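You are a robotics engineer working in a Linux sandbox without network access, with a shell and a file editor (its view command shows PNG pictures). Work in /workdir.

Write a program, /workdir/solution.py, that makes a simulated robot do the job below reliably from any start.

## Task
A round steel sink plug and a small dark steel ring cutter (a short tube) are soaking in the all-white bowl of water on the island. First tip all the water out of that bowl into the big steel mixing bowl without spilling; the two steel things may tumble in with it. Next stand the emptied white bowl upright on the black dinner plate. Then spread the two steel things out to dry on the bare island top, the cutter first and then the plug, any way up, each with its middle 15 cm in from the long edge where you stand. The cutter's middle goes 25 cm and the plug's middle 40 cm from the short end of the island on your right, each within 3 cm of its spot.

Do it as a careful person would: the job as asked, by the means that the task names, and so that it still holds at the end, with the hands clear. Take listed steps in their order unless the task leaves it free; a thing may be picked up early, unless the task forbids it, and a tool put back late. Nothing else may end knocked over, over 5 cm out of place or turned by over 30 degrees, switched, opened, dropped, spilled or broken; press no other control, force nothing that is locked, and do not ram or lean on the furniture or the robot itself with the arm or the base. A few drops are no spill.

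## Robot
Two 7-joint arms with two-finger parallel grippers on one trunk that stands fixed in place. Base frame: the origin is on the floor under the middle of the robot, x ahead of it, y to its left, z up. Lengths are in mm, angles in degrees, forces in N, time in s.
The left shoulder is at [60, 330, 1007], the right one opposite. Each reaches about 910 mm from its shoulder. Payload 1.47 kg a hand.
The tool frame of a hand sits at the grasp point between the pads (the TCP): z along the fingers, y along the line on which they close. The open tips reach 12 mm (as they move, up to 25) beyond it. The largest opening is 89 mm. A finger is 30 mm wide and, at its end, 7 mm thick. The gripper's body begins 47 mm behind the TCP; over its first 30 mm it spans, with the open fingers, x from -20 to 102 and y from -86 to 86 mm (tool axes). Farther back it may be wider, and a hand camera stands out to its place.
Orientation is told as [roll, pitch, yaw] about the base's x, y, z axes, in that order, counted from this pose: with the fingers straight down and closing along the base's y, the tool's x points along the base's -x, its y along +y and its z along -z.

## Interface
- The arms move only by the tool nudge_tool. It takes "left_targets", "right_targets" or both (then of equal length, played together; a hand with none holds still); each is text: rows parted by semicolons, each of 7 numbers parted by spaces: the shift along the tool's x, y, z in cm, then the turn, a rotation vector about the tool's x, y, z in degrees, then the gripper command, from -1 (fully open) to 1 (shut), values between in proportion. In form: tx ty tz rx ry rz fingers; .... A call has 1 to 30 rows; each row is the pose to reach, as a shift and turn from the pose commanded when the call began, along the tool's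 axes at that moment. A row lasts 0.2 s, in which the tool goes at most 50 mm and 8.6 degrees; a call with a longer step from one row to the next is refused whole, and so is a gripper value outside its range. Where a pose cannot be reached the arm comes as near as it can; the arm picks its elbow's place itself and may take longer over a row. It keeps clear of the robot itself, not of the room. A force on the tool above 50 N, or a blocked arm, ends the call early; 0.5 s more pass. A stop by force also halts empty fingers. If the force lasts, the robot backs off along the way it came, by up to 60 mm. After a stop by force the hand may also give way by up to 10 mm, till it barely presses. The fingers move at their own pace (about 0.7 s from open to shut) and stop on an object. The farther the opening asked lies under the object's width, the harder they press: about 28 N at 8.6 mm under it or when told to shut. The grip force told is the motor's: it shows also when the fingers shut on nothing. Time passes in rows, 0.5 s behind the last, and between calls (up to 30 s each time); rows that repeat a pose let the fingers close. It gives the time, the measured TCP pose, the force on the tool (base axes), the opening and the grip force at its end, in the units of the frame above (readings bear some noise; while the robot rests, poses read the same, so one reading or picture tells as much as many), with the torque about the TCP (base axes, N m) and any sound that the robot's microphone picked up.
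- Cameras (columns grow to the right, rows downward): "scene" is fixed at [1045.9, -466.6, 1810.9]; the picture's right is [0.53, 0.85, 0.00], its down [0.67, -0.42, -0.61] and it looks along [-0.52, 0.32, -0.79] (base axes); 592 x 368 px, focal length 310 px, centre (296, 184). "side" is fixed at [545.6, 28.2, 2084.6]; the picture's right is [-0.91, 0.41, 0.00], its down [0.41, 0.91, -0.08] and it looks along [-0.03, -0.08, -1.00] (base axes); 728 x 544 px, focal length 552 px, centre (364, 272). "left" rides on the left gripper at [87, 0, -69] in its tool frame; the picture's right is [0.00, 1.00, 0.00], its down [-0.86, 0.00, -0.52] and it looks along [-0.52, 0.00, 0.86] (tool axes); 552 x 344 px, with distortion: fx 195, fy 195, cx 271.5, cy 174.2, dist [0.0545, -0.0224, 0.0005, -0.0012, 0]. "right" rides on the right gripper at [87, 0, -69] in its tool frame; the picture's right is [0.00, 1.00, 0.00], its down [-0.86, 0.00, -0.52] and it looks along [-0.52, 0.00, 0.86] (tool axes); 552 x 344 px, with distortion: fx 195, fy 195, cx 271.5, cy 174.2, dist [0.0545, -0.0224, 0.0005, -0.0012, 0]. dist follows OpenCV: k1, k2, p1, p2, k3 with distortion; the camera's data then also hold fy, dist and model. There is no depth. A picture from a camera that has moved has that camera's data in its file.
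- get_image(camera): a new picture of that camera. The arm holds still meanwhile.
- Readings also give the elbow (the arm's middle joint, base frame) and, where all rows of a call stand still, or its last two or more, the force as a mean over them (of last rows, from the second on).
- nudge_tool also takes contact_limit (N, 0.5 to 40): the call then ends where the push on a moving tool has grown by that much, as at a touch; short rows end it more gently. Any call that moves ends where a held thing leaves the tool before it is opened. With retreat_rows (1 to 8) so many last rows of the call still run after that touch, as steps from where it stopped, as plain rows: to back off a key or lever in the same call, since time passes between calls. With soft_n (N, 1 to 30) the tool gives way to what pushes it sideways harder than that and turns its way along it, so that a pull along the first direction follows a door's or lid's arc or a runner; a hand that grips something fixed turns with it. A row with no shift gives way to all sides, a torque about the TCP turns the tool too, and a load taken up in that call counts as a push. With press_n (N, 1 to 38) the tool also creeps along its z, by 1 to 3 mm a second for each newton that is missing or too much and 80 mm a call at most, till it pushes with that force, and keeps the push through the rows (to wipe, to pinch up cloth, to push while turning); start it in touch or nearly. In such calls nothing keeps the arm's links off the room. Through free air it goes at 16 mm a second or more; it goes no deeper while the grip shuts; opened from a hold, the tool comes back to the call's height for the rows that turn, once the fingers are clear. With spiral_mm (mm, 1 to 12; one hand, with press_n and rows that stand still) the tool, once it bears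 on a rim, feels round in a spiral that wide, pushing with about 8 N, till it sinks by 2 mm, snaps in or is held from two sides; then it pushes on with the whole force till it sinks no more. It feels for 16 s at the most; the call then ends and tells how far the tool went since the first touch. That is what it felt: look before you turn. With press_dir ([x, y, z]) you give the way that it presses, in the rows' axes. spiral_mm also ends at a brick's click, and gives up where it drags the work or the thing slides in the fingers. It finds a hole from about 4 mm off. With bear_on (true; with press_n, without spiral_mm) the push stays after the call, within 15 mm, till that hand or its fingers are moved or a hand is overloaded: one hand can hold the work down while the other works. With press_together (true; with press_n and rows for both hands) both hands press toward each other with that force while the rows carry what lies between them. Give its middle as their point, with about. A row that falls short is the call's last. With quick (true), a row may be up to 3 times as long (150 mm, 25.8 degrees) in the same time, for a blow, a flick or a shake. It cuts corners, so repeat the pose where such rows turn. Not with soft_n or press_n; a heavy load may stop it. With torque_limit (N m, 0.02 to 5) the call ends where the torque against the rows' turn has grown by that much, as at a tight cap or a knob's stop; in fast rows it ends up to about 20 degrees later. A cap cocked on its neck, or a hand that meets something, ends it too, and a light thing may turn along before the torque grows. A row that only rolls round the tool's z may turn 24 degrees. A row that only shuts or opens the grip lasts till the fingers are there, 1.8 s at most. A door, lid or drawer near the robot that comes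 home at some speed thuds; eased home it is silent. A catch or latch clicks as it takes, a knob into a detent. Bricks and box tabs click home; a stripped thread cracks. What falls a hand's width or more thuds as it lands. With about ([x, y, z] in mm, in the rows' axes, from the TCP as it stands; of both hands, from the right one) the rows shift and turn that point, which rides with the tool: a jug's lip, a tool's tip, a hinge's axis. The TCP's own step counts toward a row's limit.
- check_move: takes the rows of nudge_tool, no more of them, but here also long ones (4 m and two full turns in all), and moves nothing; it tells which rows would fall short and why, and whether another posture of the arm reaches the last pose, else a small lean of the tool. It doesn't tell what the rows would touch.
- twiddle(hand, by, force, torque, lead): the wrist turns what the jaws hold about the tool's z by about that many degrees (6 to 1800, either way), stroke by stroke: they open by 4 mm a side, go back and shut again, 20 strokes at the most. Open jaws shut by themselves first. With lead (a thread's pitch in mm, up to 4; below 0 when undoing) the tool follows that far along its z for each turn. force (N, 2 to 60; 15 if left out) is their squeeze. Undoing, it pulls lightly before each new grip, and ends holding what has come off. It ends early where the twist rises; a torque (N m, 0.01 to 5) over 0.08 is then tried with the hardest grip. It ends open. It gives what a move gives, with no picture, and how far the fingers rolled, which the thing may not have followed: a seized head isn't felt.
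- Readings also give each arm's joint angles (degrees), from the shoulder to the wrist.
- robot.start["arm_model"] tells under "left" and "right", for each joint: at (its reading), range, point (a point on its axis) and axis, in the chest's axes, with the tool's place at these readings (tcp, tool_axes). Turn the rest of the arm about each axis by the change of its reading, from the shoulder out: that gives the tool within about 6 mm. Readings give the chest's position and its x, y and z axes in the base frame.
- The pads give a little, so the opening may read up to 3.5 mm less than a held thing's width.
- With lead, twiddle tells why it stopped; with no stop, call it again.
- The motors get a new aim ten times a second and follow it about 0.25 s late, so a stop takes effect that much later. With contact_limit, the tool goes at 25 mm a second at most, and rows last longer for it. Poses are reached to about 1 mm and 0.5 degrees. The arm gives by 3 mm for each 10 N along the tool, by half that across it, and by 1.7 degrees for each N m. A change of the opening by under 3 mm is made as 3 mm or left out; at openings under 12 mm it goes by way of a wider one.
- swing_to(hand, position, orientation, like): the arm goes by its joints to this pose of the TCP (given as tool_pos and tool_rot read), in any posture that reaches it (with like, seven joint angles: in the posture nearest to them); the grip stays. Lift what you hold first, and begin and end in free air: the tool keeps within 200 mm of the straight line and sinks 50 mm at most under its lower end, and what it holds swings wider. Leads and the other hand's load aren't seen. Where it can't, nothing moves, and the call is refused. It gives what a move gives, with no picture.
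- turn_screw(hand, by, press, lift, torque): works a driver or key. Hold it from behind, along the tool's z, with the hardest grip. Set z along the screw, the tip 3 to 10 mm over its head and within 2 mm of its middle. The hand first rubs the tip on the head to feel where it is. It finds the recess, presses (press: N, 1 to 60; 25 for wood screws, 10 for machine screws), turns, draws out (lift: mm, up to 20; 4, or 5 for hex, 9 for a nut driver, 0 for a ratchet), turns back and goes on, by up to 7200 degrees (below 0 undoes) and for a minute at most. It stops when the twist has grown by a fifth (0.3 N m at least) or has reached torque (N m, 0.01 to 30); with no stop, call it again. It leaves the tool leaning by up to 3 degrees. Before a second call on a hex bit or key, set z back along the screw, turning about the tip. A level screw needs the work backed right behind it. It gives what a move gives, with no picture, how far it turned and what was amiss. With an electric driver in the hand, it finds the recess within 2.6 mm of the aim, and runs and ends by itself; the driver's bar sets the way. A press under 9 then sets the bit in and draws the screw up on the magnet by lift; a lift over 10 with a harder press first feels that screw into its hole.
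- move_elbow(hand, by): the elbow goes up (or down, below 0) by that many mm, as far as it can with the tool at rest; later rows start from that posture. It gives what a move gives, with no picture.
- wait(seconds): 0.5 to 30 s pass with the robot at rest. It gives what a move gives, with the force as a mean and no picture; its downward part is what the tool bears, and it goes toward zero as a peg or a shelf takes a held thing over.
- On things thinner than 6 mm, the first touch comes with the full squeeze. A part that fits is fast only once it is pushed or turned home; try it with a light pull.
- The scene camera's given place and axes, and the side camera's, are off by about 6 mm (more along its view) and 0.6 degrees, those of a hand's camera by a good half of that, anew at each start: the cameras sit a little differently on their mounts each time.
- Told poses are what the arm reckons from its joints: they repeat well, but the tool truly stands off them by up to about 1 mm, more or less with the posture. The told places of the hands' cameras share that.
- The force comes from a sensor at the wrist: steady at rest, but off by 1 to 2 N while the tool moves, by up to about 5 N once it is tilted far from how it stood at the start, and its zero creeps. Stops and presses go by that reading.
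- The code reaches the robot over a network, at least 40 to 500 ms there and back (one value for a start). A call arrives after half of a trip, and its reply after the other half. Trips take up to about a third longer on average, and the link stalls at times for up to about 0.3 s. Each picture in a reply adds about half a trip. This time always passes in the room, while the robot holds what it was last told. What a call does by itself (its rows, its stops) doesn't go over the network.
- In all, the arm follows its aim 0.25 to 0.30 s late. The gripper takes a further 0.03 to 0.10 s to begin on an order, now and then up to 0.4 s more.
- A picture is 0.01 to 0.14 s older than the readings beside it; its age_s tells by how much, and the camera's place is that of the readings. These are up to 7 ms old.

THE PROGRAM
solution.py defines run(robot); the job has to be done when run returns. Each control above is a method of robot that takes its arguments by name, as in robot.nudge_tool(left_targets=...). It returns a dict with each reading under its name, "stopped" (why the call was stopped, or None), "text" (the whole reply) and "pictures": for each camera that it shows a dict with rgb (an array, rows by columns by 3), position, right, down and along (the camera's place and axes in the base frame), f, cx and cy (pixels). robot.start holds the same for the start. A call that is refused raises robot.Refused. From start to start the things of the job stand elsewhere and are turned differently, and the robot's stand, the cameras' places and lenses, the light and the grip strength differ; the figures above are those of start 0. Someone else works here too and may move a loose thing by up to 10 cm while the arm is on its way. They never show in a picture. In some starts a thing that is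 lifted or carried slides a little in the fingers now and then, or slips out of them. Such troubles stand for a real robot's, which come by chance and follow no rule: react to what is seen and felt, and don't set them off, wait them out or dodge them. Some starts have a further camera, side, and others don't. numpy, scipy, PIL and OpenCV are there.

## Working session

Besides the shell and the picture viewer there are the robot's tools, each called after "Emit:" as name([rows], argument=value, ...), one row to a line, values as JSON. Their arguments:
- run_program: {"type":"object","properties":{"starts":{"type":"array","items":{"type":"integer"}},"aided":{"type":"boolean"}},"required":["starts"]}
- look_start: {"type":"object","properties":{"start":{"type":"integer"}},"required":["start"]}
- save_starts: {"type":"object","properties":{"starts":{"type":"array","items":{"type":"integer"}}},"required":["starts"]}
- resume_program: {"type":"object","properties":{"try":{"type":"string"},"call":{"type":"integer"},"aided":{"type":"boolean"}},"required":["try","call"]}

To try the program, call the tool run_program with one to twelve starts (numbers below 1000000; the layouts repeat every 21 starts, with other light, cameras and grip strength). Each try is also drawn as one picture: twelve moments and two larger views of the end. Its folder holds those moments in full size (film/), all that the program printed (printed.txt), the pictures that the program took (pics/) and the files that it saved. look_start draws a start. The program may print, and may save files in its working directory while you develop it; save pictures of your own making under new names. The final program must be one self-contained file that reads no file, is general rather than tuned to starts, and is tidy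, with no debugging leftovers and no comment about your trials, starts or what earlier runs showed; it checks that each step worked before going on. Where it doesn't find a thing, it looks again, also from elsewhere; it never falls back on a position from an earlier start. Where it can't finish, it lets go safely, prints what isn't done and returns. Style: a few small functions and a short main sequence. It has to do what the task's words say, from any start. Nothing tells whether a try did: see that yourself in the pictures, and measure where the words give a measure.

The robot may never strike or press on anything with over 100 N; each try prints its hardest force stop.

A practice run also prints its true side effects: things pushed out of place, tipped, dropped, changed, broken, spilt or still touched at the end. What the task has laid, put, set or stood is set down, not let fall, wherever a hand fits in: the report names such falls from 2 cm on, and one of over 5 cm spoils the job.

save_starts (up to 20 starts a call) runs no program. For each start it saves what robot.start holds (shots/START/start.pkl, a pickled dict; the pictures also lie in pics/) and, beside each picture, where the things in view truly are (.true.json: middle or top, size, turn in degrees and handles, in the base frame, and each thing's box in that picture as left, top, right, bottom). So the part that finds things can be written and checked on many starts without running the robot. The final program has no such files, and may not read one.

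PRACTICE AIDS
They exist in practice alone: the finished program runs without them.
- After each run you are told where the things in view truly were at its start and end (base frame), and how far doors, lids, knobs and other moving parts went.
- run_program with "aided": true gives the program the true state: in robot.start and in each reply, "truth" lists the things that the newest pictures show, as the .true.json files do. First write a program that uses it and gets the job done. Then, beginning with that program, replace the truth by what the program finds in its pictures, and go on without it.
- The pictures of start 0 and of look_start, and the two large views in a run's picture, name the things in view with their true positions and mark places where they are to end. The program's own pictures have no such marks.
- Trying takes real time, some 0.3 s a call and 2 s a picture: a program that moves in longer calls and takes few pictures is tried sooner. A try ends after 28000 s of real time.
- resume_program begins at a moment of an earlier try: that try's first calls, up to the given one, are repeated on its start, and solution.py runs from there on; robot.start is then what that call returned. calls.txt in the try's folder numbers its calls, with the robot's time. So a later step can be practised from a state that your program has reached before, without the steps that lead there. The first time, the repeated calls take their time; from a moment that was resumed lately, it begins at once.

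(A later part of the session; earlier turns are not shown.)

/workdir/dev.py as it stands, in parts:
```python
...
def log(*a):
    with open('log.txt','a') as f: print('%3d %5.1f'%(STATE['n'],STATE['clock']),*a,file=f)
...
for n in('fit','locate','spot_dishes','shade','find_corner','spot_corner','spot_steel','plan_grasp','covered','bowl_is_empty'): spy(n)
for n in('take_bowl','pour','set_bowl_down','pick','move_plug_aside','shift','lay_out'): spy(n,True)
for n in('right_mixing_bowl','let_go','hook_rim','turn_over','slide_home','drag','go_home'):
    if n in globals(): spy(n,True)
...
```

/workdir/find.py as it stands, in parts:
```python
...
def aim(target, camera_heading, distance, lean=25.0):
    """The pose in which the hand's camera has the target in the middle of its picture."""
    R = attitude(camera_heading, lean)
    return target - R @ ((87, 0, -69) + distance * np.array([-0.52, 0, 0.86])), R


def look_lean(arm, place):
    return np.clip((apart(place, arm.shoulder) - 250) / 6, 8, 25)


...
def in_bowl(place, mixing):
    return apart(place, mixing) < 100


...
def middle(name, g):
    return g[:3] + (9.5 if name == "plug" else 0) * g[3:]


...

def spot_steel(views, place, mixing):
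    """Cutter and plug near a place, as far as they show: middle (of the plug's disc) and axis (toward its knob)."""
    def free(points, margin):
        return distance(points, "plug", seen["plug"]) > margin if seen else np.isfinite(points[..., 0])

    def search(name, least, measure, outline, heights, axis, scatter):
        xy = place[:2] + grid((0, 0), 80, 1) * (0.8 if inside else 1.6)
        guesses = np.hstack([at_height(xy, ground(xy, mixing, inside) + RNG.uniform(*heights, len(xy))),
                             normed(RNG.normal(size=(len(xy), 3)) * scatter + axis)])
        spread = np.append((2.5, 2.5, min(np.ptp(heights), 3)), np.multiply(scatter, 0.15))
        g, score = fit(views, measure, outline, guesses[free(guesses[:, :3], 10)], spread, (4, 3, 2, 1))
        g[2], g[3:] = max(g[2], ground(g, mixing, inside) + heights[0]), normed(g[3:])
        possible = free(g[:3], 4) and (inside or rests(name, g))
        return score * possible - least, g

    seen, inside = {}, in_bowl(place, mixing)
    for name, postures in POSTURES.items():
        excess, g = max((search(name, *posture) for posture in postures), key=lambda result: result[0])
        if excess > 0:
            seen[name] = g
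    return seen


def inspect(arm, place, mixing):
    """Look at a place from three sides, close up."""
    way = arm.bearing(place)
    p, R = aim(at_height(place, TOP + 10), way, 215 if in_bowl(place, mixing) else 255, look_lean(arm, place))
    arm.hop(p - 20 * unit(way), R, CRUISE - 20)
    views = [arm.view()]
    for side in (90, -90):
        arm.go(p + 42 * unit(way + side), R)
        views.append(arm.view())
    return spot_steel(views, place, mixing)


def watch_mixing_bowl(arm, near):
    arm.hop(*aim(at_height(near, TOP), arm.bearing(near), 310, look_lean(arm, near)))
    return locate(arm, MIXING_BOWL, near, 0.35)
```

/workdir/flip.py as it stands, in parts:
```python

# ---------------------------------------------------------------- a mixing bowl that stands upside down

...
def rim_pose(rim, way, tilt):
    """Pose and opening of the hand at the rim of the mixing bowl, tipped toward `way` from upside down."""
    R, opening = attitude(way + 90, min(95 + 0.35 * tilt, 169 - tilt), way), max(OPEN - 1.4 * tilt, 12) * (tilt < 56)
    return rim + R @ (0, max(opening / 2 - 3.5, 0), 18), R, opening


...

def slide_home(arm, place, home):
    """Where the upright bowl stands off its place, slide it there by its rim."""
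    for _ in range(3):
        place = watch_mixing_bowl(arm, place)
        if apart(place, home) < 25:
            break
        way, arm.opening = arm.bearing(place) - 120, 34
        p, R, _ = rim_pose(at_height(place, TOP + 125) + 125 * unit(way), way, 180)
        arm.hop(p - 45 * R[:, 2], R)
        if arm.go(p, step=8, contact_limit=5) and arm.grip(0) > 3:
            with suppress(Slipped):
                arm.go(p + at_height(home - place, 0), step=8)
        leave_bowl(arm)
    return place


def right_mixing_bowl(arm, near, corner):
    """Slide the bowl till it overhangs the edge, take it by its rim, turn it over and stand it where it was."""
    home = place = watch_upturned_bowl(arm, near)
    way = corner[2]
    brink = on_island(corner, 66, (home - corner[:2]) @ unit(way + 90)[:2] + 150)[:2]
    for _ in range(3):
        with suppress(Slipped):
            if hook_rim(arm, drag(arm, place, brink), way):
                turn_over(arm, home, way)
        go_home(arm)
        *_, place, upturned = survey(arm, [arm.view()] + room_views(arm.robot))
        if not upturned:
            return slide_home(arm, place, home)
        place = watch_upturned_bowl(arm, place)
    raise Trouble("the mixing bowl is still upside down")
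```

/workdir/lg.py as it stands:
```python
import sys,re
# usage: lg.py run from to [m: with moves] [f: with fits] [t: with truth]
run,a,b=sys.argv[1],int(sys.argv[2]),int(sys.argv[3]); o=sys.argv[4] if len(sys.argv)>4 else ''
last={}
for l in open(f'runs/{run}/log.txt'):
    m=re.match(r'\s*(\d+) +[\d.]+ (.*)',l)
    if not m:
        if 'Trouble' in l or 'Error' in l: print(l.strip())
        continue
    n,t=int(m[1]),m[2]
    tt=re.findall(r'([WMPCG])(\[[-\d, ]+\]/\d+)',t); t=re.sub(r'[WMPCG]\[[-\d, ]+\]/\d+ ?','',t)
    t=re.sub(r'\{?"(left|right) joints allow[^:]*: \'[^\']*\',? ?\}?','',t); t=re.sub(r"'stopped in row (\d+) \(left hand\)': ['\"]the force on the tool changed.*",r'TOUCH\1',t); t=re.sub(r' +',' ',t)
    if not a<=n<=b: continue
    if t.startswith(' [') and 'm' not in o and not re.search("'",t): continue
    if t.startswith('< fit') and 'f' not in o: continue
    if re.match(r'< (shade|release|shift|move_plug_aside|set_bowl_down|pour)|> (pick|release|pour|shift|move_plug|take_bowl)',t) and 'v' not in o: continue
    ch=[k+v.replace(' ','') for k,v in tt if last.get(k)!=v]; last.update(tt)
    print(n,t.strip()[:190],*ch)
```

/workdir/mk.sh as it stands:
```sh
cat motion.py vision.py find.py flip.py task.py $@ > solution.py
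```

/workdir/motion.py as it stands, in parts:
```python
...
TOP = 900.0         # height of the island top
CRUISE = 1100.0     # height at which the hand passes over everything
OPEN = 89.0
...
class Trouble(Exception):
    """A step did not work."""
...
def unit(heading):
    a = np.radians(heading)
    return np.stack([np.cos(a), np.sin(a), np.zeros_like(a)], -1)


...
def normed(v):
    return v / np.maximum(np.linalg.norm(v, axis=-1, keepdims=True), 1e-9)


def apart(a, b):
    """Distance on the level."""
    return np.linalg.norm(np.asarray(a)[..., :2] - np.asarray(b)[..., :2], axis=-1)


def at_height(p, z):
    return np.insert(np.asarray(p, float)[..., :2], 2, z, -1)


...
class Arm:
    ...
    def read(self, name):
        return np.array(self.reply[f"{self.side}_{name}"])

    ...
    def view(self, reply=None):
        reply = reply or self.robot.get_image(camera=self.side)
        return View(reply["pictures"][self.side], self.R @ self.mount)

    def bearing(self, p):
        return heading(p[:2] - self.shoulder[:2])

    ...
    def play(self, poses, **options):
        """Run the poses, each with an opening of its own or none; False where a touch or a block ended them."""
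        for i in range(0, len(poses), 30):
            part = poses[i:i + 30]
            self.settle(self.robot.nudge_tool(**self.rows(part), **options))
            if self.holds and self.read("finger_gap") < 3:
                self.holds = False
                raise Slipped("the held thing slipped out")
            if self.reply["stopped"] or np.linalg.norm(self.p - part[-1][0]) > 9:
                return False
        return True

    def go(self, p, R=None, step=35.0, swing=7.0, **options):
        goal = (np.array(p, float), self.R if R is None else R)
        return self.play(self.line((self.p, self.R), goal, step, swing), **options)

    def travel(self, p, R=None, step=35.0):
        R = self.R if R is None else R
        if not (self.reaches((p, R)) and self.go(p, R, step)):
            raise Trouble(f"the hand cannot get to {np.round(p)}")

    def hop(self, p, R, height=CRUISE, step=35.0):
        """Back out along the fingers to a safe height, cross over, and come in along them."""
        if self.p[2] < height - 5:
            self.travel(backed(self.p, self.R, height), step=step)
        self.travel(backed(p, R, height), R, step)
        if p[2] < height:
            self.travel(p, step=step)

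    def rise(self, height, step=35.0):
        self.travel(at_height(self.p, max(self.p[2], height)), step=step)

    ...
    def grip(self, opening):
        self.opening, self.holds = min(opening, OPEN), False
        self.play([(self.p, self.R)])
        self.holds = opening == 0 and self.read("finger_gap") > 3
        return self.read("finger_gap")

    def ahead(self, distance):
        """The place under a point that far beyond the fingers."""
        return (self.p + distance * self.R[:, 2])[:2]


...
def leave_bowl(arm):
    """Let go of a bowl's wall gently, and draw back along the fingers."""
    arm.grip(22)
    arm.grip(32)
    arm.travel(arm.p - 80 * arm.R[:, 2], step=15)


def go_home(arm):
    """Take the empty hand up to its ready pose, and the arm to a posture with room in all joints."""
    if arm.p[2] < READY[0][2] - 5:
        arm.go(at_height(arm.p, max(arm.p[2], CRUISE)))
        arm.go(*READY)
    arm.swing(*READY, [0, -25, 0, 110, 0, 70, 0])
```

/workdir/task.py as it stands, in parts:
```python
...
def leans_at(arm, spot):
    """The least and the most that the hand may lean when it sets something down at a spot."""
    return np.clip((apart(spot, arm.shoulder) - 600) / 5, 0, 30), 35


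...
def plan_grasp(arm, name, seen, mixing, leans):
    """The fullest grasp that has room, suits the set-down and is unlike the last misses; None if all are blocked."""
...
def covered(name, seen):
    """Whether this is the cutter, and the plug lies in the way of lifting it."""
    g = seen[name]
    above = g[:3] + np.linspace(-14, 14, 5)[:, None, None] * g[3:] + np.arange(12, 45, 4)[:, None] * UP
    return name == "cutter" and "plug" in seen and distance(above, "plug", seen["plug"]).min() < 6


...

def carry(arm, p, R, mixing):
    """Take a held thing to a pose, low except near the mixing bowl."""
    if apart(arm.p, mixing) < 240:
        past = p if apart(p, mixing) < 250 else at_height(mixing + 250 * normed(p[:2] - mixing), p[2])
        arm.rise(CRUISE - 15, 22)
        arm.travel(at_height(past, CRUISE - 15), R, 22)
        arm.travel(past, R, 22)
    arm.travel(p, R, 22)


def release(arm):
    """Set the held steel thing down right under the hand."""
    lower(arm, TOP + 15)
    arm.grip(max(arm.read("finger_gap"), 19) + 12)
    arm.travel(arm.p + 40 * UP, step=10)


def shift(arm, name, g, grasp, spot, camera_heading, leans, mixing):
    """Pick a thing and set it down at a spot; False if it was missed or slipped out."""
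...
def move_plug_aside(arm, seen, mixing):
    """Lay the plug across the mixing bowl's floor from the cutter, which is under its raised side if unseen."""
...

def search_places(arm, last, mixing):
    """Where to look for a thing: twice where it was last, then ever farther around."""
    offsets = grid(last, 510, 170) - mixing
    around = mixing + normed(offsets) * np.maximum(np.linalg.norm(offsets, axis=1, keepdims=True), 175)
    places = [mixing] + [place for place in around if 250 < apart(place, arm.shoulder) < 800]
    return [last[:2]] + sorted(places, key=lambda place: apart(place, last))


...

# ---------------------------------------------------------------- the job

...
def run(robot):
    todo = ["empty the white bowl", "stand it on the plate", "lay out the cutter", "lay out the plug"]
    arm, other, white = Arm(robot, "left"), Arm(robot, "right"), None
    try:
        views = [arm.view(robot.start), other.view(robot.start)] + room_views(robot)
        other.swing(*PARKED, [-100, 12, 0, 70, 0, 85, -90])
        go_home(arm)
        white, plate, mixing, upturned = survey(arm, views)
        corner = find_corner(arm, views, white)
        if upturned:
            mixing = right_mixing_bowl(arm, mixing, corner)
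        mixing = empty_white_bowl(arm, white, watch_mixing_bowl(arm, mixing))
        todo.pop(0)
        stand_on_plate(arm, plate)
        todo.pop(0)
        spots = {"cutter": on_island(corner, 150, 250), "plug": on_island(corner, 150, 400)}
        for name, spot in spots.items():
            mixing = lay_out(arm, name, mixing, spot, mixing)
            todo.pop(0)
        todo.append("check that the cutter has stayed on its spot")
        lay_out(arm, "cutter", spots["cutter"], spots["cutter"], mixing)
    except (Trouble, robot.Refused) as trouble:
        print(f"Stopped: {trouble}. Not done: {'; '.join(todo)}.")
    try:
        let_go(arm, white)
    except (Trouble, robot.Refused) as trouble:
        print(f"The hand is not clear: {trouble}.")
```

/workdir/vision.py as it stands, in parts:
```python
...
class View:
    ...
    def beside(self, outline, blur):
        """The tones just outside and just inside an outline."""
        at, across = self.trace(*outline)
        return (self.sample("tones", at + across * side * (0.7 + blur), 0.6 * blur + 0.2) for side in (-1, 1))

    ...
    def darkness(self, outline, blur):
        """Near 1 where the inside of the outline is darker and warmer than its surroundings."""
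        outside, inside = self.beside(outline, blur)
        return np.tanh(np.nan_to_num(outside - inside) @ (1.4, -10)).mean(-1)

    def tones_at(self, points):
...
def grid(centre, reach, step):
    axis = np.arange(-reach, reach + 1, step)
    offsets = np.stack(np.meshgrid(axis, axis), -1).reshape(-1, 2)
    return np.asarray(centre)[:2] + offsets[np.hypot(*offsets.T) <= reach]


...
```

```bash
cd /workdir && mkdir -p old2 && cp motion.py vision.py find.py flip.py task.py old2/ && python3 - <<'E'
def sub(f,a,b):
    s=open(f).read(); assert s.count(a)==1,(f,a); open(f,'w').write(s.replace(a,b))
def between(f,a,b,new):
    s=open(f).read(); i=s.index(a); j=s.index(b,i); open(f,'w').write(s[:i]+new+s[j:])
sub('motion.py','''            if self.holds and self.read("finger_gap") < 3:
''','''            if self.holds and (self.read("finger_gap") < 3 or "left the tool" in self.reply["text"]):
''')
sub('vision.py','''        """Near 1 where the inside of the outline is darker and warmer than its surroundings."""
        outside, inside = self.beside(outline, blur)
        return np.tanh(np.nan_to_num(outside - inside) @ (1.4, -10)).mean(-1)
''','''        """Near 1 where the inside of the outline is darker than its surroundings and warmer, yet not coloured."""
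        step = np.nan_to_num(np.subtract(*self.beside(outline, blur)))
        return (np.tanh(step @ (1.4, -10)) * (np.abs(step[..., 1]) < 0.35)).mean(-1)
''')
sub('find.py','def spot_steel(views, place, mixing):','def spot_steel(views, place, mixing, doubt):')
sub('find.py','''    def search(name, least,''','''    def match(name, least,''')
sub('find.py','''max((search(name, *posture)''','''max((match(name, *posture)''')
sub('find.py','''        if excess > 0:
            seen''','''        if excess > doubt:
            seen''')
between('find.py','def inspect(arm','\0' if 0 else 'def watch_mixing_bowl','')
s=open('find.py').read().rstrip('\n')+'''


def inspect(arm, place, mixing, doubt):
    """Look at a place from three sides, close up. A look into the mixing bowl brings `mixing` up to date."""
    arm.opening, inside = OPEN, in_bowl(place, mixing)
    if in_bowl(arm.p, mixing):
        arm.rise(CRUISE)
    if abs(arm.read("joint angles")[2]) > 45:       # the elbow has sunk to one side
        go_home(arm)
    if inside:
        place = mixing[:] = watch_mixing_bowl(arm, mixing)
    way = arm.bearing(place)
    p, R = aim(at_height(place, TOP + 10), way, 215 if inside else 255, look_lean(arm, place))
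    arm.hop(p - 20 * unit(way), R, CRUISE - 20)
    views = [arm.view()]
    for side in (90, -90):
        arm.go(p + 42 * unit(way + side), R)
        views.append(arm.view())
    return spot_steel(views, place, mixing, 0 if inside else doubt)


def search(arm, name, last, mixing, doubt, buried):
    """Look where a thing was last, then ever farther around, where `doubt` is added to the least scores.

    Gives all that shows where it is found or, if it may be `buried` under the plug, where that is.
    """
    offsets = grid(last, 510, 170) - mixing
    around = mixing + normed(offsets) * np.maximum(np.linalg.norm(offsets, axis=1, keepdims=True), 175)
    places = [mixing] + [place for place in around if 250 < apart(place, arm.shoulder) < 800]
    for place in [last[:2]] + sorted(places, key=lambda place: apart(place, last)):
        try:
            seen = inspect(arm, place, mixing, doubt * (apart(place, last) > 100))
        except Trouble:
            go_home(arm)
            continue
        if name in seen or (buried and "plug" in seen and in_bowl(seen["plug"], mixing)):
            return seen
    return {}
'''
open('find.py','w').write(s)
between('flip.py','def slide_home(','def right_mixing_bowl','''def slide(arm, place, goal):
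    """Slide the upright bowl to a goal by its rim, unless it is there; gives the place where it is seen in the end."""
    for _ in range(4):
        place = watch_mixing_bowl(arm, place)
        if apart(place, goal) < 25:
            break
        way, arm.opening = arm.bearing(place) - 120, 34
        p, R, _ = rim_pose(at_height(place, TOP + 125) + 125 * unit(way), way, 180)
        arm.hop(p - 45 * R[:, 2], R)
        if arm.go(p, step=8, contact_limit=5) and arm.grip(0) > 3:
            with suppress(Slipped):
                arm.go(p + at_height(goal - place, 0), step=8, contact_limit=10)
            place = place + (arm.p - p)[:2]
        leave_bowl(arm)
    return place


''')
sub('flip.py','return slide_home(arm, place, home)','return slide(arm, place, home)')
sub('flip.py','# ---------------------------------------------------------------- a mixing bowl that stands upside down','# ---------------------------------------------------------------- righting and sliding the mixing bowl')
between('task.py','def carry(','def release(','''def carry(arm, p, R, mixing):
    """Take a held thing to a pose: low along the bare way from the mixing bowl to there, and high up to that way."""
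    way = normed(p[:2] - mixing)
    entry = at_height(mixing + way * min(max((arm.p[:2] - mixing) @ way, 250), apart(p, mixing)), p[2])
    if apart(arm.p, mixing) < 240 or apart(arm.p, entry) > 120:
        arm.rise(CRUISE - 15, 22)
        arm.travel(at_height(entry, CRUISE - 15), R, 28)
        arm.travel(entry, R, 28)
    arm.travel(p, R, 22)


''')
between('task.py','def search_places(','# ---------------------------------------------------------------- the job','''def bring(arm, name, last, spot, mixing, doubt):
    """Bring a steel thing to its spot from wherever it is; whether it has been set down and seen there."""
    leans, set_down, asides = leans_at(arm, spot), True, 0
    for _ in range(16):
        seen = search(arm, name, last, mixing, doubt, name == "cutter" and in_bowl(last, mixing) and asides < 7)
        if not seen:
            break
        if name in seen:
            last = middle(name, seen[name])
            if set_down and apart(last, spot) < 17:
                return True
        try:
            grasp = name in seen and not covered(name, seen) and plan_grasp(arm, name, seen, mixing, leans)
            if grasp:
                set_down = shift(arm, name, seen[name], grasp, spot, arm.bearing(spot), leans, mixing)
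                last = arm.ahead(20)
            elif name == "cutter" and "plug" in seen and in_bowl(seen["plug"], mixing):
                asides += 1
                move_plug_aside(arm, seen, mixing)
        except Trouble:
            if arm.holds:
                raise
            go_home(arm)
    return False


def lay_out(arm, name, last, spot, mixing):
    """Lay a thing on its spot. It may have rolled under the mixing bowl's rim, so that bowl is slid aside at need."""
    if bring(arm, name, last, spot, mixing, 0.2):
        return
    home, away = watch_mixing_bowl(arm, mixing), normed(mixing - spot[:2])
    mixing[:] = slide(arm, home, home + 120 * away)
    done = bring(arm, name, home - 70 * away, spot, mixing, 0)
    mixing[:] = slide(arm, mixing, home)
    if not done:
        raise Trouble(f"the {name} is not on its spot")


''')
sub('task.py','            mixing = lay_out(arm, name, mixing, spot, mixing)','            lay_out(arm, name, mixing, spot, mixing)')
sub('dev.py',"'shift','lay_out')","'shift','lay_out','bring')")
sub('dev.py',"'slide_home'","'slide'")
E
sh mk.sh; awk 'length>120{print FILENAME": "FNR": "length}' solution.py; python3 -c "import ast;ast.parse(open('solution.py').read())"; grep -n "left the tool" runs/028_start1003/log.txt | cut -c1-400 | head -2; grep -rn "text" runs/028_start1003/calls.txt | head -2
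```

```text
185:186 298.6       [530  37 969] F [0.0, -0.1, -0.1] gap 0.0 q [55, 18, -27, 96, 8, 68, -6] {"left joints allow a turn about the tool's z of": '[170.0, -210.0]', 'stopped in row 6 (left hand)': 'the held thing left the tool; the commanded pose is now the measured o'} W[512, 349, 1090]/2 M[513, 366, 962]/0 P[830, 0, 912]/0 C[530, -111, 910]/90 G[529, 47, 913]/0
```

```bash
cd /workdir && cat > inj2.py <<'E'

# fault injection (development only): the thing is first left at an awkward place
MODE={}
class Done(Exception): pass
_shift=shift
def shift(arm,name,*a):
    ok=_shift(arm,name,*a)
    if ok and MODE.get('now')==name: MODE.pop('now'); raise Done
    return ok
def misplace(arm,name,where,mixing):
    MODE['now']=name; log('INJ misplace',name,where)
    with suppress(Done): bring(arm,name,mixing,at_height(where,TOP),mixing,0.2)
_lay=lay_out
def lay_out(arm,name,last,spot,mixing):
    k=MODE.pop(name,None)
    if k:
        away=normed(mixing-spot[:2])
        if k[0]=='flare':
            home=mixing.copy(); mixing[:]=slide(arm,home,home+90*away)
            misplace(arm,name,home+k[1]*unit(k[2])[:2],mixing); mixing[:]=slide(arm,mixing,home)
        else: misplace(arm,name,spot[:2]+k[1],mixing)
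        last=mixing-200*away; log('INJ done')
    _lay(arm,name,last,spot,mixing)
_run2=run
def run(robot):
    m=[t for t in robot.start['truth'] if t['name']=='steel mixing bowl'][0]['centre']
    MODE.update({529:dict(cutter=('flare',85,-90)),568:dict(plug=('flare',108,-45)),473:dict(cutter=('at',(190,215))),489:dict(cutter=('at',(200,480))),483:dict(cutter=('at',(-200,50))),516:dict(plug=('at',(270,430)))}[int(m[0])])
    _run2(robot)
E
sh mk.sh dev.py inj2.py
```

```text
(no output)
```

Emit:
run_program(starts=[1001,1002,1004,1005,1006,1008], aided=true)

```text
start 1001: the program ran to its end; ended at 733 s after 529 calls; force stops 0; side effects: none; picture: runs/030_start1001/film.png
truly, at the start (base frame, mm): cereal bowl middle [610.0, 20.0, 934.0], turned -90.0 degrees; steel mixing bowl middle [529.0, 355.0, 962.0], turned 78.0 degrees; dinner plate middle [830.0, -50.0, 912.0], turned -90.0 degrees; dark steel cookie cutter middle [610.0, -2.0, 930.0], turned -90.0 degrees; concrete island top top [814.0, 680.0, 900.0], turned -90.0 degrees; plug middle [610.0, 20.0, 921.0], turned -90.0 degrees
truly, at the end (base frame, mm): cereal bowl middle [824.0, -40.0, 940.0], turned -86.0 degrees; steel mixing bowl middle [528.0, 362.0, 962.0], turned 77.0 degrees; dinner plate middle [830.0, -50.0, 912.0], turned -90.0 degrees; dark steel cookie cutter middle [533.0, -158.0, 910.0], turned -136.0 degrees; concrete island top top [814.0, 680.0, 900.0], turned -90.0 degrees; plug middle [534.0, -8.0, 913.0], turned 44.0 degrees
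truly, parts that move: top right island unit pan drawer slides from 0 (shut) to 685 (open) mm: 0 at the start, 0 to 0 on the way, 0 at the end; middle right island unit pan drawer slides from 0 (shut) to 685 (open) mm: 0 at the start, 0 to 0 on the way, 0 at the end; right middle island unit door turns from 0 (shut) to 108 (open) degrees: 0 at the start, 0 to 0 on the way, 0 at the end

start 1002: the program ran to its end; ended at 954 s after 692 calls; force stops 0; side effects: none; picture: runs/030_start1002/film.png
truly, at the start (base frame, mm): cereal bowl middle [610.0, 20.0, 934.0], turned -90.0 degrees; steel mixing bowl middle [568.0, 498.0, 962.0], turned 28.0 degrees; dinner plate middle [830.0, -50.0, 912.0], turned -90.0 degrees; dark steel cookie cutter middle [610.0, -2.0, 930.0], turned -90.0 degrees; concrete island top top [814.0, 680.0, 900.0], turned -90.0 degrees; plug middle [610.0, 20.0, 921.0], turned -90.0 degrees
truly, at the end (base frame, mm): cereal bowl middle [829.0, -43.0, 940.0], turned -89.0 degrees; steel mixing bowl middle [571.0, 506.0, 962.0], turned 27.0 degrees; dinner plate middle [830.0, -50.0, 912.0], turned -90.0 degrees; dark steel cookie cutter middle [533.0, -164.0, 910.0], turned 134.0 degrees; concrete island top top [814.0, 680.0, 900.0], turned -90.0 degrees; plug middle [531.0, -12.0, 913.0], turned 105.0 degrees
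truly, parts that move: top right island unit pan drawer slides from 0 (shut) to 685 (open) mm: 0 at the start, 0 to 0 on the way, 0 at the end; middle right island unit pan drawer slides from 0 (shut) to 685 (open) mm: 0 at the start, 0 to 0 on the way, 0 at the end

start 1004: the program ran to its end; ended at 467 s after 322 calls; force stops 0; side effects: none; picture: runs/030_start1004/film.png
truly, at the start (base frame, mm): cereal bowl middle [560.0, -30.0, 934.0], turned -90.0 degrees; steel mixing bowl middle [473.0, 389.0, 962.0], turned 152.0 degrees; dinner plate middle [780.0, -100.0, 912.0], turned -90.0 degrees; dark steel cookie cutter middle [560.0, -52.0, 930.0], turned -90.0 degrees; concrete island top top [764.0, 630.0, 900.0], turned -90.0 degrees; plug middle [560.0, -30.0, 921.0], turned -90.0 degrees
truly, at the end (base frame, mm): cereal bowl middle [777.0, -95.0, 940.0], turned -86.0 degrees; steel mixing bowl middle [473.0, 389.0, 962.0], turned 152.0 degrees; dinner plate middle [782.0, -102.0, 912.0], turned -90.0 degrees; dark steel cookie cutter middle [483.0, -214.0, 910.0], turned -142.0 degrees; plug middle [479.0, -61.0, 913.0], turned -54.0 degrees
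truly, parts that move: top right island unit pan drawer slides from 0 (shut) to 685 (open) mm: 0 at the start, 0 to 0 on the way, 0 at the end; middle right island unit pan drawer slides from 0 (shut) to 685 (open) mm: 0 at the start, 0 to 0 on the way, 0 at the end; right middle island unit door turns from 0 (shut) to 108 (open) degrees: 0 at the start, 0 to 0 on the way, 0 at the end

start 1005: the program ran to its end; ended at 902 s after 541 calls; force stops 0; side effects: none; picture: runs/030_start1005/film.png
truly, at the start (base frame, mm): cereal bowl middle [560.0, 70.0, 934.0], turned -90.0 degrees; steel mixing bowl middle [489.0, 327.0, 962.0], turned -99.0 degrees; dinner plate middle [780.0, 0.0, 912.0], turned -90.0 degrees; dark steel cookie cutter middle [560.0, 48.0, 930.0], turned -90.0 degrees; concrete island top top [764.0, 730.0, 900.0], turned -90.0 degrees; plug middle [560.0, 70.0, 921.0], turned -90.0 degrees
truly, at the end (base frame, mm): cereal bowl middle [786.0, -3.0, 940.0], turned -87.0 degrees; steel mixing bowl middle [489.0, 328.0, 962.0], turned -99.0 degrees; dinner plate middle [780.0, 0.0, 912.0], turned -90.0 degrees; dark steel cookie cutter middle [660.0, 365.0, 910.0], turned -179.0 degrees; concrete island top top [764.0, 730.0, 900.0], turned -90.0 degrees; plug middle [469.0, 330.0, 917.0], turned -56.0 degrees
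truly, parts that move: top right island unit pan drawer slides from 0 (shut) to 685 (open) mm: 0 at the start, 0 to 0 on the way, 0 at the end; middle right island unit pan drawer slides from 0 (shut) to 685 (open) mm: 0 at the start, 0 to 0 on the way, 0 at the end
Stopped: the hand cannot get to [ 667.  367. 1100.]. Not done: lay out the cutter; lay out the plug.

start 1006: the program ran to its end; ended at 1008 s after 684 calls; force stops 0; side effects: ring cutter on the floor; teaspoon was pushed out of place; ring cutter was dropped, not set down; dark steel cookie cutter was let fall 83 cm into its place; picture: runs/030_start1006/film.png
truly, at the start (base frame, mm): cereal bowl middle [560.0, -30.0, 934.0], turned -90.0 degrees; steel mixing bowl middle [483.0, 255.0, 962.0], turned 177.0 degrees; dinner plate middle [780.0, -100.0, 912.0], turned -90.0 degrees; dark steel cookie cutter middle [560.0, -52.0, 930.0], turned -90.0 degrees; concrete island top top [764.0, 630.0, 900.0], turned -90.0 degrees; plug middle [560.0, -30.0, 921.0], turned -90.0 degrees
truly, at the end (base frame, mm): cereal bowl middle [777.0, -94.0, 940.0], turned -82.0 degrees; steel mixing bowl middle [490.0, 253.0, 962.0], turned 176.0 degrees; dinner plate middle [780.0, -100.0, 912.0], turned -90.0 degrees; concrete island top top [764.0, 630.0, 900.0], turned -90.0 degrees; plug middle [483.0, -62.0, 913.0], turned 158.0 degrees
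truly, parts that move: top right island unit pan drawer slides from 0 (shut) to 685 (open) mm: 0 at the start, 0 to 0 on the way, 0 at the end; middle right island unit pan drawer slides from 0 (shut) to 685 (open) mm: 0 at the start, 0 to 0 on the way, 0 at the end

start 1008: the program ran to its end; ended at 941 s after 632 calls; force stops 0; side effects: none; picture: runs/030_start1008/film.png
truly, at the start (base frame, mm): cereal bowl middle [610.0, -30.0, 934.0], turned -90.0 degrees; steel mixing bowl middle [516.0, 305.0, 962.0], turned -73.0 degrees; dinner plate middle [830.0, -100.0, 912.0], turned -90.0 degrees; dark steel cookie cutter middle [610.0, -52.0, 930.0], turned -90.0 degrees; concrete island top top [814.0, 630.0, 900.0], turned -90.0 degrees; plug middle [610.0, -30.0, 921.0], turned -90.0 degrees
truly, at the end (base frame, mm): cereal bowl middle [819.0, -89.0, 940.0], turned -86.0 degrees; steel mixing bowl middle [518.0, 305.0, 962.0], turned -75.0 degrees; dinner plate middle [830.0, -100.0, 912.0], turned -90.0 degrees; dark steel cookie cutter middle [529.0, -213.0, 910.0], turned -139.0 degrees; concrete island top top [814.0, 630.0, 900.0], turned -90.0 degrees; plug middle [533.0, -63.0, 913.0], turned 104.0 degrees
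truly, parts that move: top right island unit pan drawer slides from 0 (shut) to 685 (open) mm: 0 at the start, 0 to 0 on the way, 0 at the end; middle right island unit pan drawer slides from 0 (shut) to 685 (open) mm: 0 at the start, 0 to 0 on the way, 0 at the end
```

```bash
cd /workdir; python3 lg.py 030_start1005 125 600 | grep -v "spot_steel {}$" | cut -c1-170 | head -70; echo; python3 lg.py 030_start1006 120 700 f | awk '/< fit/{buf=buf" "$NF; next} /spot_steel/{print buf, $0; buf=""; next} {buf=""; print}' | grep -v "spot_steel {}$" | cut -c1-190 | head -50
```

```text
135 < spot_steel {} W[786,-3,940]/0 M[489,327,962]/0 P[780,0,912]/0 C[660,365,910]/90 G[469,329,917]/0
175 < locate [490.7 329.1]
184 < spot_steel {plug:[470.01 331.13 907.5 0.02 0.04 1. ]}
206 < spot_steel {} W[950,-240,934]/0
217 < spot_steel {} W[786,-3,940]/0
228 < spot_steel {cutter:[661.14 366.75 910. -0.03 1. 0. ]}
228 < covered False
229 < plan_grasp ([661.1 366.7 926.9] R(y2 l1) 30)
237 < pick False G[469,330,917]/0
248 < spot_steel {plug:[713.71 250.33 923.72 0.18 0.9 -0.41] cutter:[661.32 366.32 910. 0.03 -1. 0. ]}
248 < covered False
249 < plan_grasp ([663. 366.4 926.9] R(y2 l2) 30)
257 < pick False
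268 < spot_steel {plug:[709.79 251.51 923.89 0.18 0.9 -0.41] cutter:[661.44 366.58 910. -0.02 1. 0. ]}
268 < covered False
269 < plan_grasp ([676.7 366.9 928. ] R(y1 l5) 30)
277 < pick False
288 < spot_steel {cutter:[661.07 366.34 910. 0.02 -1. 0. ]}
288 < covered False
289 < plan_grasp ([651.6 366.2 927.6] R(y1 l6) 30)
297 < pick False
308 < spot_steel {plug:[709.54 251.1 923.74 0.18 0.9 -0.39] cutter:[661.49 366.46 910. -0.03 1. 0. ]}
308 < covered False
309 < plan_grasp ([660. 366.4 926.7] R(y2 l0) 30)
317 < pick False
328 < spot_steel {cutter:[661.3 366.5 910. 0.03 -1. 0. ]}
328 < covered False
329 < plan_grasp ([663. 366.6 927. ] R(y2 l1) 30)
337 < pick False
348 < spot_steel {cutter:[661.32 366.38 910. -0.02 1. 0. ]}
348 < covered False
349 < plan_grasp ([675.9 366.6 928.9] R(y1 l9) 30)
357 < pick False
368 < spot_steel {cutter:[661.09 366.24 910. -0.01 1. 0. ]}
368 < covered False
369 < plan_grasp ([652.9 366.1 927.9] R(y1 l6) 30)
377 < pick False
388 < spot_steel {cutter:[661.38 366.5 910. -0.02 1. 0. ]}
388 < covered False
389 < plan_grasp ([660.7 366.5 926.7] R(y1 l0) 30)
397 < pick False
408 < spot_steel {plug:[714.8 250.88 925. 0.18 0.9 -0.4 ] cutter:[661.51 366.54 910. 0.02 -1. 0. ]}
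408 < covered False
409 < plan_grasp ([663.8 366.6 926.6] R(y1 l0) 30)
417 < pick False
428 < spot_steel {cutter:[661.29 366.42 910. 0.01 -1. 0. ]}
428 < covered False
429 < plan_grasp ([676.2 366.6 928.7] R(y1 l8) 30)
437 < pick False M[489,328,962]/0
448 < spot_steel {cutter:[661.32 366.35 910. 0.02 -1. 0. ]}
448 < covered False
449 < plan_grasp ([652.3 366.1 927.9] R(y1 l6) 30)
457 < pick False
468 < spot_steel {plug:[710.06 251.45 924.52 0.18 0.9 -0.4 ] cutter:[661.27 366.51 910. -0.03 1. 0. ]}
468 < covered False
469 < plan_grasp ([660.3 366.5 926.7] R(y2 l0) 30)
477 < pick False
488 < spot_steel {cutter:[661.29 366.4 910. -0.03 1. 0. ]}
488 < covered False
489 < plan_grasp ([663.2 366.5 927. ] R(y2 l1) 30)
497 < pick False
508 < spot_steel {plug:[713.12 250.91 924.97 0.18 0.9 -0.41] cutter:[661.51 366.4 910. 0.03 -1. 0. ]}
508 < covered False
509 < plan_grasp ([676.2 366.8 928.6] R(y2 l8) 30)
517 < pick False
528 < spot_steel {cutter:[661.23 366.26 910. -0.03 1. 0. ]}
528 < covered False
529 < plan_grasp ([652.7 366. 927.1] R(y2 l6) 30)
537 < pick False
537 < bring False

120 < plan_grasp ([463.9 281.7 934.3] R(y-102 l14) 20) W[777,-94,940]/0 M[484,253,962]/0 P[780,-100,912]/0 C[456,280,914]/90 G[493,227,917]/180
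128 < pick True C[467,278,949]/90
138 [ 279 -161 916] F [0.2, 0.3, 0.1] gap 32.0 q [70, 16, -4, 106, 1, 58, -1] 'heard': 'thud'} C[281,-164,896]/89
140 INJ done
140 > lay_out (. cutter [484.3 53.5] [ 480.3 -212.4 900. ] [486.3 253.5])
140 > bring (. cutter [484.3 53.5] [ 480.3 -212.4 900. ] [486.3 253.5] 0.20)
213 < locate [486.3 253.1]
 0.57) 0.68) 0.24) 0.31) 0.20) 222 < spot_steel {plug:[493.6 227.15 927.7 0.11 -0.06 -0.99]}
 0.46) 0.53) 0.51) 0.65) 0.17) 244 < spot_steel {} W[950,-340,934]/0
 0.44) 0.49) 0.32) 0.39) 0.17) 255 < spot_steel {} W[777,-94,940]/0
266 > go_home (.)
269 < go_home None
367 [ 141 -264 1066] F [0.3, 0.2, -0.1] gap 88.5 q [54, 6, 30, 104, -5, 46, 3] {'left hand out of reach, approached as far as the arm can': 'row 3 (row 3: the arm would meet the other arm; s
391 [ -39 32 1065] F [0.2, 0.1, -0.1] gap 88.5 q [54, -52, 34, 135, 30, 84, -30] {'left hand out of reach, approached as far as the arm can': "row 3 (row 3: the arm would meet the robot's bo
404 < bring False
411 < locate [486.4 253.6]
411 > slide (. [486.4 253.6] [488. 373.6])
416 < locate [486.7 253.9]
434 < locate [487.2 377.6] M[485,377,962]/0 G[495,352,917]/180
434 < slide [487.2 377.6]
434 > bring (. cutter [485.5 183.6] [ 480.3 -212.4 900. ] [487.2 377.6] 0)
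 0.36) 0.45) 0.46) 0.45) 0.22) 500 < spot_steel {cutter:[784.32 129.97 910. 0.92 -0.4 0. ]}
500 < covered False
501 < plan_grasp ([779.3 132.2 928.3] R(y-23 l26) 20)
509 < pick True
511 [ 780 132 1039] F [0.2, -0.2, -0.5] gap 0.0 q [26, 39, -20, 61, 20, 57, -17] 'stopped in row 6 (left hand)': 'the held thing left the tool; the commanded pose is now the measured o'}
 0.45) 0.54) 0.53) 0.56) 0.27) 522 < spot_steel {cutter:[820.44 130.75 910. 1. 0.05 0. ]}
522 < covered False
523 < plan_grasp ([809.2 130.1 928.6] R(y3 l35) 20)
532 < pick False
 0.43) 0.48) 0.52) 0.58) 0.33) 543 < spot_steel {plug:[901.18 71.06 908.33 -0.16 0.23 0.96] cutter:[823.12 130.7 910. -0.99 0.17 0. ]}
543 < covered False
544 < plan_grasp ([822.1 131.3 929.8] R(y-9 l34) 20)
552 [822 133 946] F [0.5, 0.1, 0.1] gap 0.0 q [29, 47, -22, 69, 22, 34, -6] 'stopped in row 4 (left hand)': 'the held thing left the tool; the commanded pose is now the measured o'}
560 [ 814 169 1065] F [0.3, 0.1, -0.1] gap 88.5 q [15, 59, -18, 20, 18, 77, -6] {'left hand out of reach, approached as far as the arm can': 'row 3 (row 3: the arm is stretched; short by 11.
562 [ 804 124 1065] F [0.2, -0.6, 0.1] gap 88.5 q [19, 58, -19, 21, 17, 76, -2] {'left hand out of reach, approached as far as the arm can': 'row 3 (row 3: the arm is stretched; short by 18.
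 0.43) 0.54) 0.55) 0.65) 0.32) 563 < spot_steel {plug:[900.07 72.22 910.46 -0.35 0.29 0.89] cutter:[781.67 141.79 910. 0.97 0.22 0. ]}
563 < covered False
564 < plan_grasp ([772.8 139.9 930.9] R(y13 l26) 20)
572 < pick True
 0.41) 0.52) 0.45) 0.49) 0.23) 595 < spot_steel {cutter:[ 476.79 -224.61 910. -0.84 0.54 0. ]}
595 < bring True
595 > slide (. [487.2 377.6] [486.4 253.6])
602 < locate [487.2 377.8]
620 < locate [491.7 252.9] M[490,253,962]/0 G[498,228,917]/180
620 < slide [491.7 252.9]
620 < lay_out None
620 > lay_out (. plug [491.7 252.9] [479.6 -62.4 900. ] [491.7 252.9])
620 > bring (. plug [491.7 252.9] [479.6 -62.4 900. ] [491.7 252.9] 0.20)
627 < locate [491.7 253. ]
```

```bash
cd /workdir && python3 lg.py 030_start1005 229 237 mv | cut -c1-170;  python3 lg.py 030_start1005 269 277 mv | cut -c1-170; python3 lg.py 030_start1005 530 545 mv | cut -c1-220; python3 lg.py 030_start1005 110 125 mv | cut -c1-170; ls runs/030_start1005/pics | grep png | sed -n '60,80p' | tr '\n' ' '
```

```text
229 < plan_grasp ([661.1 366.7 926.9] R(y2 l1) 30) W[786,-3,940]/0 M[489,327,962]/0 P[780,0,912]/0 C[660,365,910]/90 G[469,329,917]/0
229 > shift (. cutter [661.14 366.75 910. -0.03 1. 0. ] ([661.1 366.7 926.9] R(y2 l1) 30) [ 481.6 -115. 900. ] -46.52 (2.59 35) [490.7 329.1])
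229 > pick (. [661.1 366.7 926.9] R(y2 l1) 30)
231 [ 639 257 1071] F [0.1, 0.9, -0.8] gap 88.8 q [10, 2, -2, 107, -3, 46, 6]
233 [ 661 367 1070] F [-0.5, 0.0, -0.5] gap 44.9 q [1, 26, -7, 65, 3, 87, -4]
234 [661 367 961] F [-0.1, 0.5, -0.1] gap 44.9 q [2, 26, -7, 84, 3, 69, -4]
235 [662 368 944] F [-0.4, 0.4, 0.4] gap 44.9 q [2, 26, -6, 86, 3, 67, -4] TOUCH10 G[469,330,917]/0
236 [660 366 946] F [-0.2, 0.7, -0.6] gap 44.9 q [2, 26, -6, 86, 3, 67, -4]
237 [662 368 962] F [-0.2, 0.3, -0.3] gap 44.9 q [1, 26, -6, 84, 3, 69, -4]
237 < pick False
237 < shift False
269 < plan_grasp ([676.7 366.9 928. ] R(y1 l5) 30) W[786,-3,940]/0 M[489,327,962]/0 P[780,0,912]/0 C[660,365,910]/90 G[469,330,917]/0
269 > shift (. cutter [661.44 366.58 910. -0.02 1. 0. ] ([676.7 366.9 928. ] R(y1 l5) 30) [ 481.6 -115. 900. ] -46.52 (2.59 35) [490.7 329.1])
269 > pick (. [676.7 366.9 928. ] R(y1 l5) 30)
271 [ 643 322 1070] F [-0.1, 0.4, -0.9] gap 88.8 q [5, 2, -4, 107, -3, 46, 6]
273 [ 677 368 1070] F [-0.1, 0.4, 0.1] gap 44.9 q [0, 25, -5, 68, 2, 81, -3]
274 [676 367 962] F [-0.3, 0.5, -0.5] gap 44.9 q [0, 25, -5, 87, 2, 63, -3]
275 [676 367 949] F [-0.4, 0.4, 0.3] gap 44.9 q [0, 25, -5, 88, 3, 62, -3] TOUCH8
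276 [676 366 951] F [-0.3, 0.7, -0.3] gap 44.9 q [0, 25, -5, 88, 2, 62, -3]
277 [677 367 963] F [-0.6, 0.4, -0.8] gap 44.9 q [0, 25, -5, 86, 2, 63, -3]
277 < pick False
277 < shift False
531 [ 660 323 1071] F [-0.3, 1.2, -0.7] gap 88.8 q [0, 5, 2, 103, -3, 47, 6] W[786,-3,940]/0 M[489,328,962]/0 P[780,0,912]/0 C[660,365,910]/90 G[469,330,917]/0
533 [ 652 366 1070] F [-0.2, 1.1, -0.3] gap 44.5 q [-4, 33, 0, 53, 0, 99, -1]
534 [652 366 961] F [-0.5, 0.8, 0.0] gap 44.5 q [-4, 30, 0, 76, 0, 80, -1]
535 [653 366 938] F [-1.2, 1.0, 1.1] gap 44.5 q [-4, 31, 0, 79, 0, 76, -1] TOUCH11 M[489,328,963]/0 G[469,330,918]/0
536 [653 366 940] F [-0.1, 1.0, -0.4] gap 44.5 q [-4, 30, 0, 79, 0, 76, -1] M[489,328,962]/0 G[469,330,917]/0
537 [653 366 963] F [-0.4, 1.2, -0.2] gap 44.5 q [-4, 30, 0, 76, 0, 80, -1]
537 < pick False
537 < shift False
537 < bring False
538 check: left hand would fall short: row 1 (row 1: the arm is stretched; short by 12.0 mm and 0.0 degrees; no clear posture reaches the last pose from here; it does with the tool turned by [1.
538 > let_go (. [556.9 67.7])
538 > go_home (.)
539 [ 653 365 1100] F [-0.3, 0.8, 0.0] gap 44.5 q [-4, 40, 0, 37, 0, 109, -1]
540 [ 450 300 1230] F [-0.2, 0.9, -0.6] gap 44.5 q [0, -31, 4, 111, 0, 75, 3]
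541 [ 450 300 1230] F [-0.3, 1.0, -0.7] gap 44.5 q [0, -31, 4, 110, 0, 75, 3]
541 < go_home None
541 < let_go None
541 END
110 [ 484 176 1066] F [-0.5, 0.3, -0.4] gap 88.8 q [9, -24, 9, 133, 9, 47, -13] W[786,-3,940]/0 M[489,327,962]/0 P[780,0,912]/0 C[660,365,910]/90 G[469,329,917]/0
112 [ 450 100 1066] F [-0.2, 0.7, 0.0] gap 88.8 q [11, -25, 18, 132, 8, 46, 0]
113 < spot_steel {}
115 [ 444 103 1080] F [-0.6, 0.6, -0.3] gap 88.8 q [11, -26, 18, 132, 8, 49, 0]
117 [ 443 150 1080] F [-0.1, 0.4, -0.1] gap 88.8 q [11, -31, 12, 135, 9, 50, -7]
119 [ 448 147 1065] F [-0.2, 0.4, -0.3] gap 88.8 q [11, -29, 12, 136, 9, 48, -7]
121 [ 485 176 1065] F [-0.3, 0.4, -0.4] gap 88.8 q [10, -24, 8, 133, 9, 46, -13]
123 [ 450 102 1066] F [0.0, 0.3, -0.3] gap 88.8 q [12, -25, 17, 133, 8, 46, 0]
124 < spot_steel {}
224_left.png 232_left.png 234_left.png 236_left.png 244_left.png 246_left.png 248_left.png 255_left.png 258_left.png 260_left.png 277_left.png 279_left.png 281_left.png 298_left.png 300_left.png 303_left.png 320_left.png 322_left.png 324_left.png 341_left.png 343_left.png 
```

```bash
cd /workdir && python3 - <<'E'
import glob,re,numpy as np
T=[];F=[];CT=[];CF=[]
for f in sorted(glob.glob('runs/0[23]*/log.txt')):
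    if int(f[5:8])<23: continue
    L=open(f).read().split('\n')
    for i,l in enumerate(L):
        if '< spot_steel' in l and all('< fit' in x for x in L[i-5:i]):
            sc=[float(x.split()[-1][:-1]) for x in L[i-5:i]]
            tr={k:np.array(eval(v),float) for k,v in re.findall(r'([WMPCG])(\[[^\]]*\])',l)}
            for nm,k,s,A,B in (('plug','G',sc[:2],T,F),('cutter','C',sc[2:],CT,CF)):
                m=re.search(nm+r':\[([^\]]*)\]',l)
                if not m: continue
                g=np.array(m[1].split(),float)
                if np.hypot(*(g[:2]-tr['M'][:2]))<110: continue
                (A if np.hypot(*(g[:2]-tr[k][:2]))<20 else B).append((max(s) if k=='G' else round(max(np.array(s)-(.42,.55,.37)),2),round(g[5],1)))
print(sorted(T)[:25],len(T)); print(sorted(F)); print(sorted(CT)[:25],len(CT)); print(sorted(CF))
E
python3 lg.py 030_start1006 501 512 m | cut -c1-90 | grep gap | head -8; python3 lg.py 030_start1006 564 573 m | cut -c1-90 | grep gap | tail -3
```

```text
[(0.4, np.float64(1.0)), (0.44, np.float64(-1.0)), (0.52, np.float64(-1.0)), (0.55, np.float64(1.0)), (0.55, np.float64(1.0)), (0.57, np.float64(-1.0)), (0.58, np.float64(1.0)), (0.59, np.float64(1.0)), (0.59, np.float64(1.0)), (0.59, np.float64(1.0)), (0.59, np.float64(1.0)), (0.6, np.float64(1.0)), (0.6, np.float64(1.0)), (0.6, np.float64(1.0)), (0.61, np.float64(1.0)), (0.61, np.float64(1.0)), (0.61, np.float64(1.0)), (0.61, np.float64(1.0)), (0.62, np.float64(1.0)), (0.62, np.float64(1.0)), (0.62, np.float64(1.0)), (0.63, np.float64(1.0)), (0.63, np.float64(1.0)), (0.64, np.float64(-1.0)), (0.64, np.float64(1.0))] 45
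[(0.42, np.float64(0.6)), (0.44, np.float64(-0.2)), (0.44, np.float64(0.1)), (0.44, np.float64(0.6)), (0.44, np.float64(0.6)), (0.45, np.float64(-0.3)), (0.45, np.float64(0.6)), (0.47, np.float64(0.1)), (0.47, np.float64(0.6)), (0.47, np.float64(0.6)), (0.48, np.float64(0.6)), (0.48, np.float64(1.0)), (0.5, np.float64(-0.4)), (0.5, np.float64(-0.4)), (0.5, np.float64(-0.4)), (0.5, np.float64(-0.4)), (0.51, np.float64(-0.4)), (0.51, np.float64(-0.4)), (0.51, np.float64(0.6)), (0.51, np.float64(0.6)), (0.54, np.float64(0.9)), (0.59, np.float64(1.0)), (0.63, np.float64(1.0)), (0.64, np.float64(1.0)), (0.68, np.float64(-1.0)), (0.68, np.float64(-1.0))]
[(np.float64(0.14), np.float64(1.0)), (np.float64(0.2), np.float64(-1.0)), (np.float64(0.25), np.float64(-0.9)), (np.float64(0.25), np.float64(0.1)), (np.float64(0.25), np.float64(1.0)), (np.float64(0.25), np.float64(1.0)), (np.float64(0.26), np.float64(0.4)), (np.float64(0.27), np.float64(0.9)), (np.float64(0.28), np.float64(0.0)), (np.float64(0.29), np.float64(0.0)), (np.float64(0.29), np.float64(1.0)), (np.float64(0.31), np.float64(-0.5)), (np.float64(0.33), np.float64(0.0)), (np.float64(0.36), np.float64(0.0)), (np.float64(0.37), np.float64(0.0)), (np.float64(0.37), np.float64(0.0)), (np.float64(0.38), np.float64(0.0)), (np.float64(0.38), np.float64(0.0)), (np.float64(0.39), np.float64(0.0)), (np.float64(0.39), np.float64(0.0)), (np.float64(0.4), np.float64(0.0)), (np.float64(0.4), np.float64(0.0)), (np.float64(0.4), np.float64(0.0)), (np.float64(0.4), np.float64(0.0)), (np.float64(0.4), np.float64(0.0))] 99
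[(np.float64(0.02), np.float64(0.0)), (np.float64(0.02), np.float64(1.0)), (np.float64(0.03), np.float64(0.0)), (np.float64(0.04), np.float64(0.0)), (np.float64(0.05), np.float64(0.0)), (np.float64(0.07), np.float64(0.0)), (np.float64(0.08), np.float64(-0.9)), (np.float64(0.1), np.float64(0.0)), (np.float64(0.11), np.float64(0.0)), (np.float64(0.11), np.float64(0.0)), (np.float64(0.13), np.float64(0.0)), (np.float64(0.17), np.float64(0.0)), (np.float64(0.17), np.float64(0.0)), (np.float64(0.19), np.float64(1.0)), (np.float64(0.21), np.float64(0.0)), (np.float64(0.22), np.float64(0.0)), (np.float64(0.23), np.float64(1.0)), (np.float64(0.27), np.float64(0.0)), (np.float64(0.29), np.float64(-0.8)), (np.float64(0.29), np.float64(0.0)), (np.float64(0.29), np.float64(1.0)), (np.float64(0.31), np.float64(1.0)), (np.float64(0.31), np.float64(1.0)), (np.float64(0.34), np.float64(1.0)), (np.float64(0.38), np.float64(0.0)), (np.float64(0.38), np.float64(0.0)), (np.float64(0.38), np.float64(0.0)), (np.float64(0.38), np.float64(0.0)), (np.float64(0.39), np.float64(0.0)), (np.float64(0.39), np.float64(0.0)), (np.float64(0.39), np.float64(0.0)), (np.float64(0.4), np.float64(0.0)), (np.float64(0.4), np.float64(0.0)), (np.float64(0.4), np.float64(0.0)), (np.float64(0.41), np.float64(0.0)), (np.float64(0.41), np.float64(0.0)), (np.float64(0.41), np.float64(0.0)), (np.float64(0.41), np.float64(0.0)), (np.float64(0.41), np.float64(0.0)), (np.float64(0.42), np.float64(0.0)), (np.float64(0.43), np.float64(0.0)), (np.float64(0.43), np.float64(0.0)), (np.float64(0.43), np.float64(0.0)), (np.float64(0.44), np.float64(0.0)), (np.float64(0.44), np.float64(0.0)), (np.float64(0.44), np.float64(0.0)), (np.float64(0.44), np.float64(0.0)), (np.float64(0.44), np.float64(0.0)), (np.float64(0.45), np.float64(0.0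)), (np.float64(0.46), np.float64(0.0)), (np.float64(0.46), np.float64(0.0))]
503 [ 624 148 1070] F [0.7, 0.0, -0.2] gap 88.5 q [39, 4, -21, 104, 0, 47, 4]
505 [ 779 133 1070] F [0.0, -0.3, -0.4] gap 35.2 q [25, 39, -20, 55, 19, 62, -16]
506 [779 133 963] F [0.7, 0.2, 0.3] gap 35.2 q [26, 39, -17, 73, 21, 45, -20]
507 [779 132 929] F [0.9, -0.4, 0.4] gap 35.2 q [26, 41, -16, 76, 21, 40, -21]
508 [779 131 929] F [0.4, -0.8, 0.8] gap 29.2 q [26, 41, -16, 76, 22, 40, -21]
509 [780 132 963] F [0.7, 0.0, -0.5] gap 29.2 q [27, 40, -19, 72, 22, 45, -20]
511 [ 780 132 1039] F [0.2, -0.2, -0.5] gap 0.0 q [26, 39, -20, 61, 20, 57, -17] 'stopped 
570 [773 140 931] F [0.2, -0.1, -0.1] gap 35.5 q [38, 44, -29, 74, 9, 43, 27]
571 [773 140 931] F [0.2, 0.0, 0.0] gap 28.5 q [38, 44, -29, 74, 9, 43, 27]
572 [773 140 966] F [0.2, -0.2, -0.5] gap 28.5 q [37, 42, -30, 71, 8, 48, 27]
```

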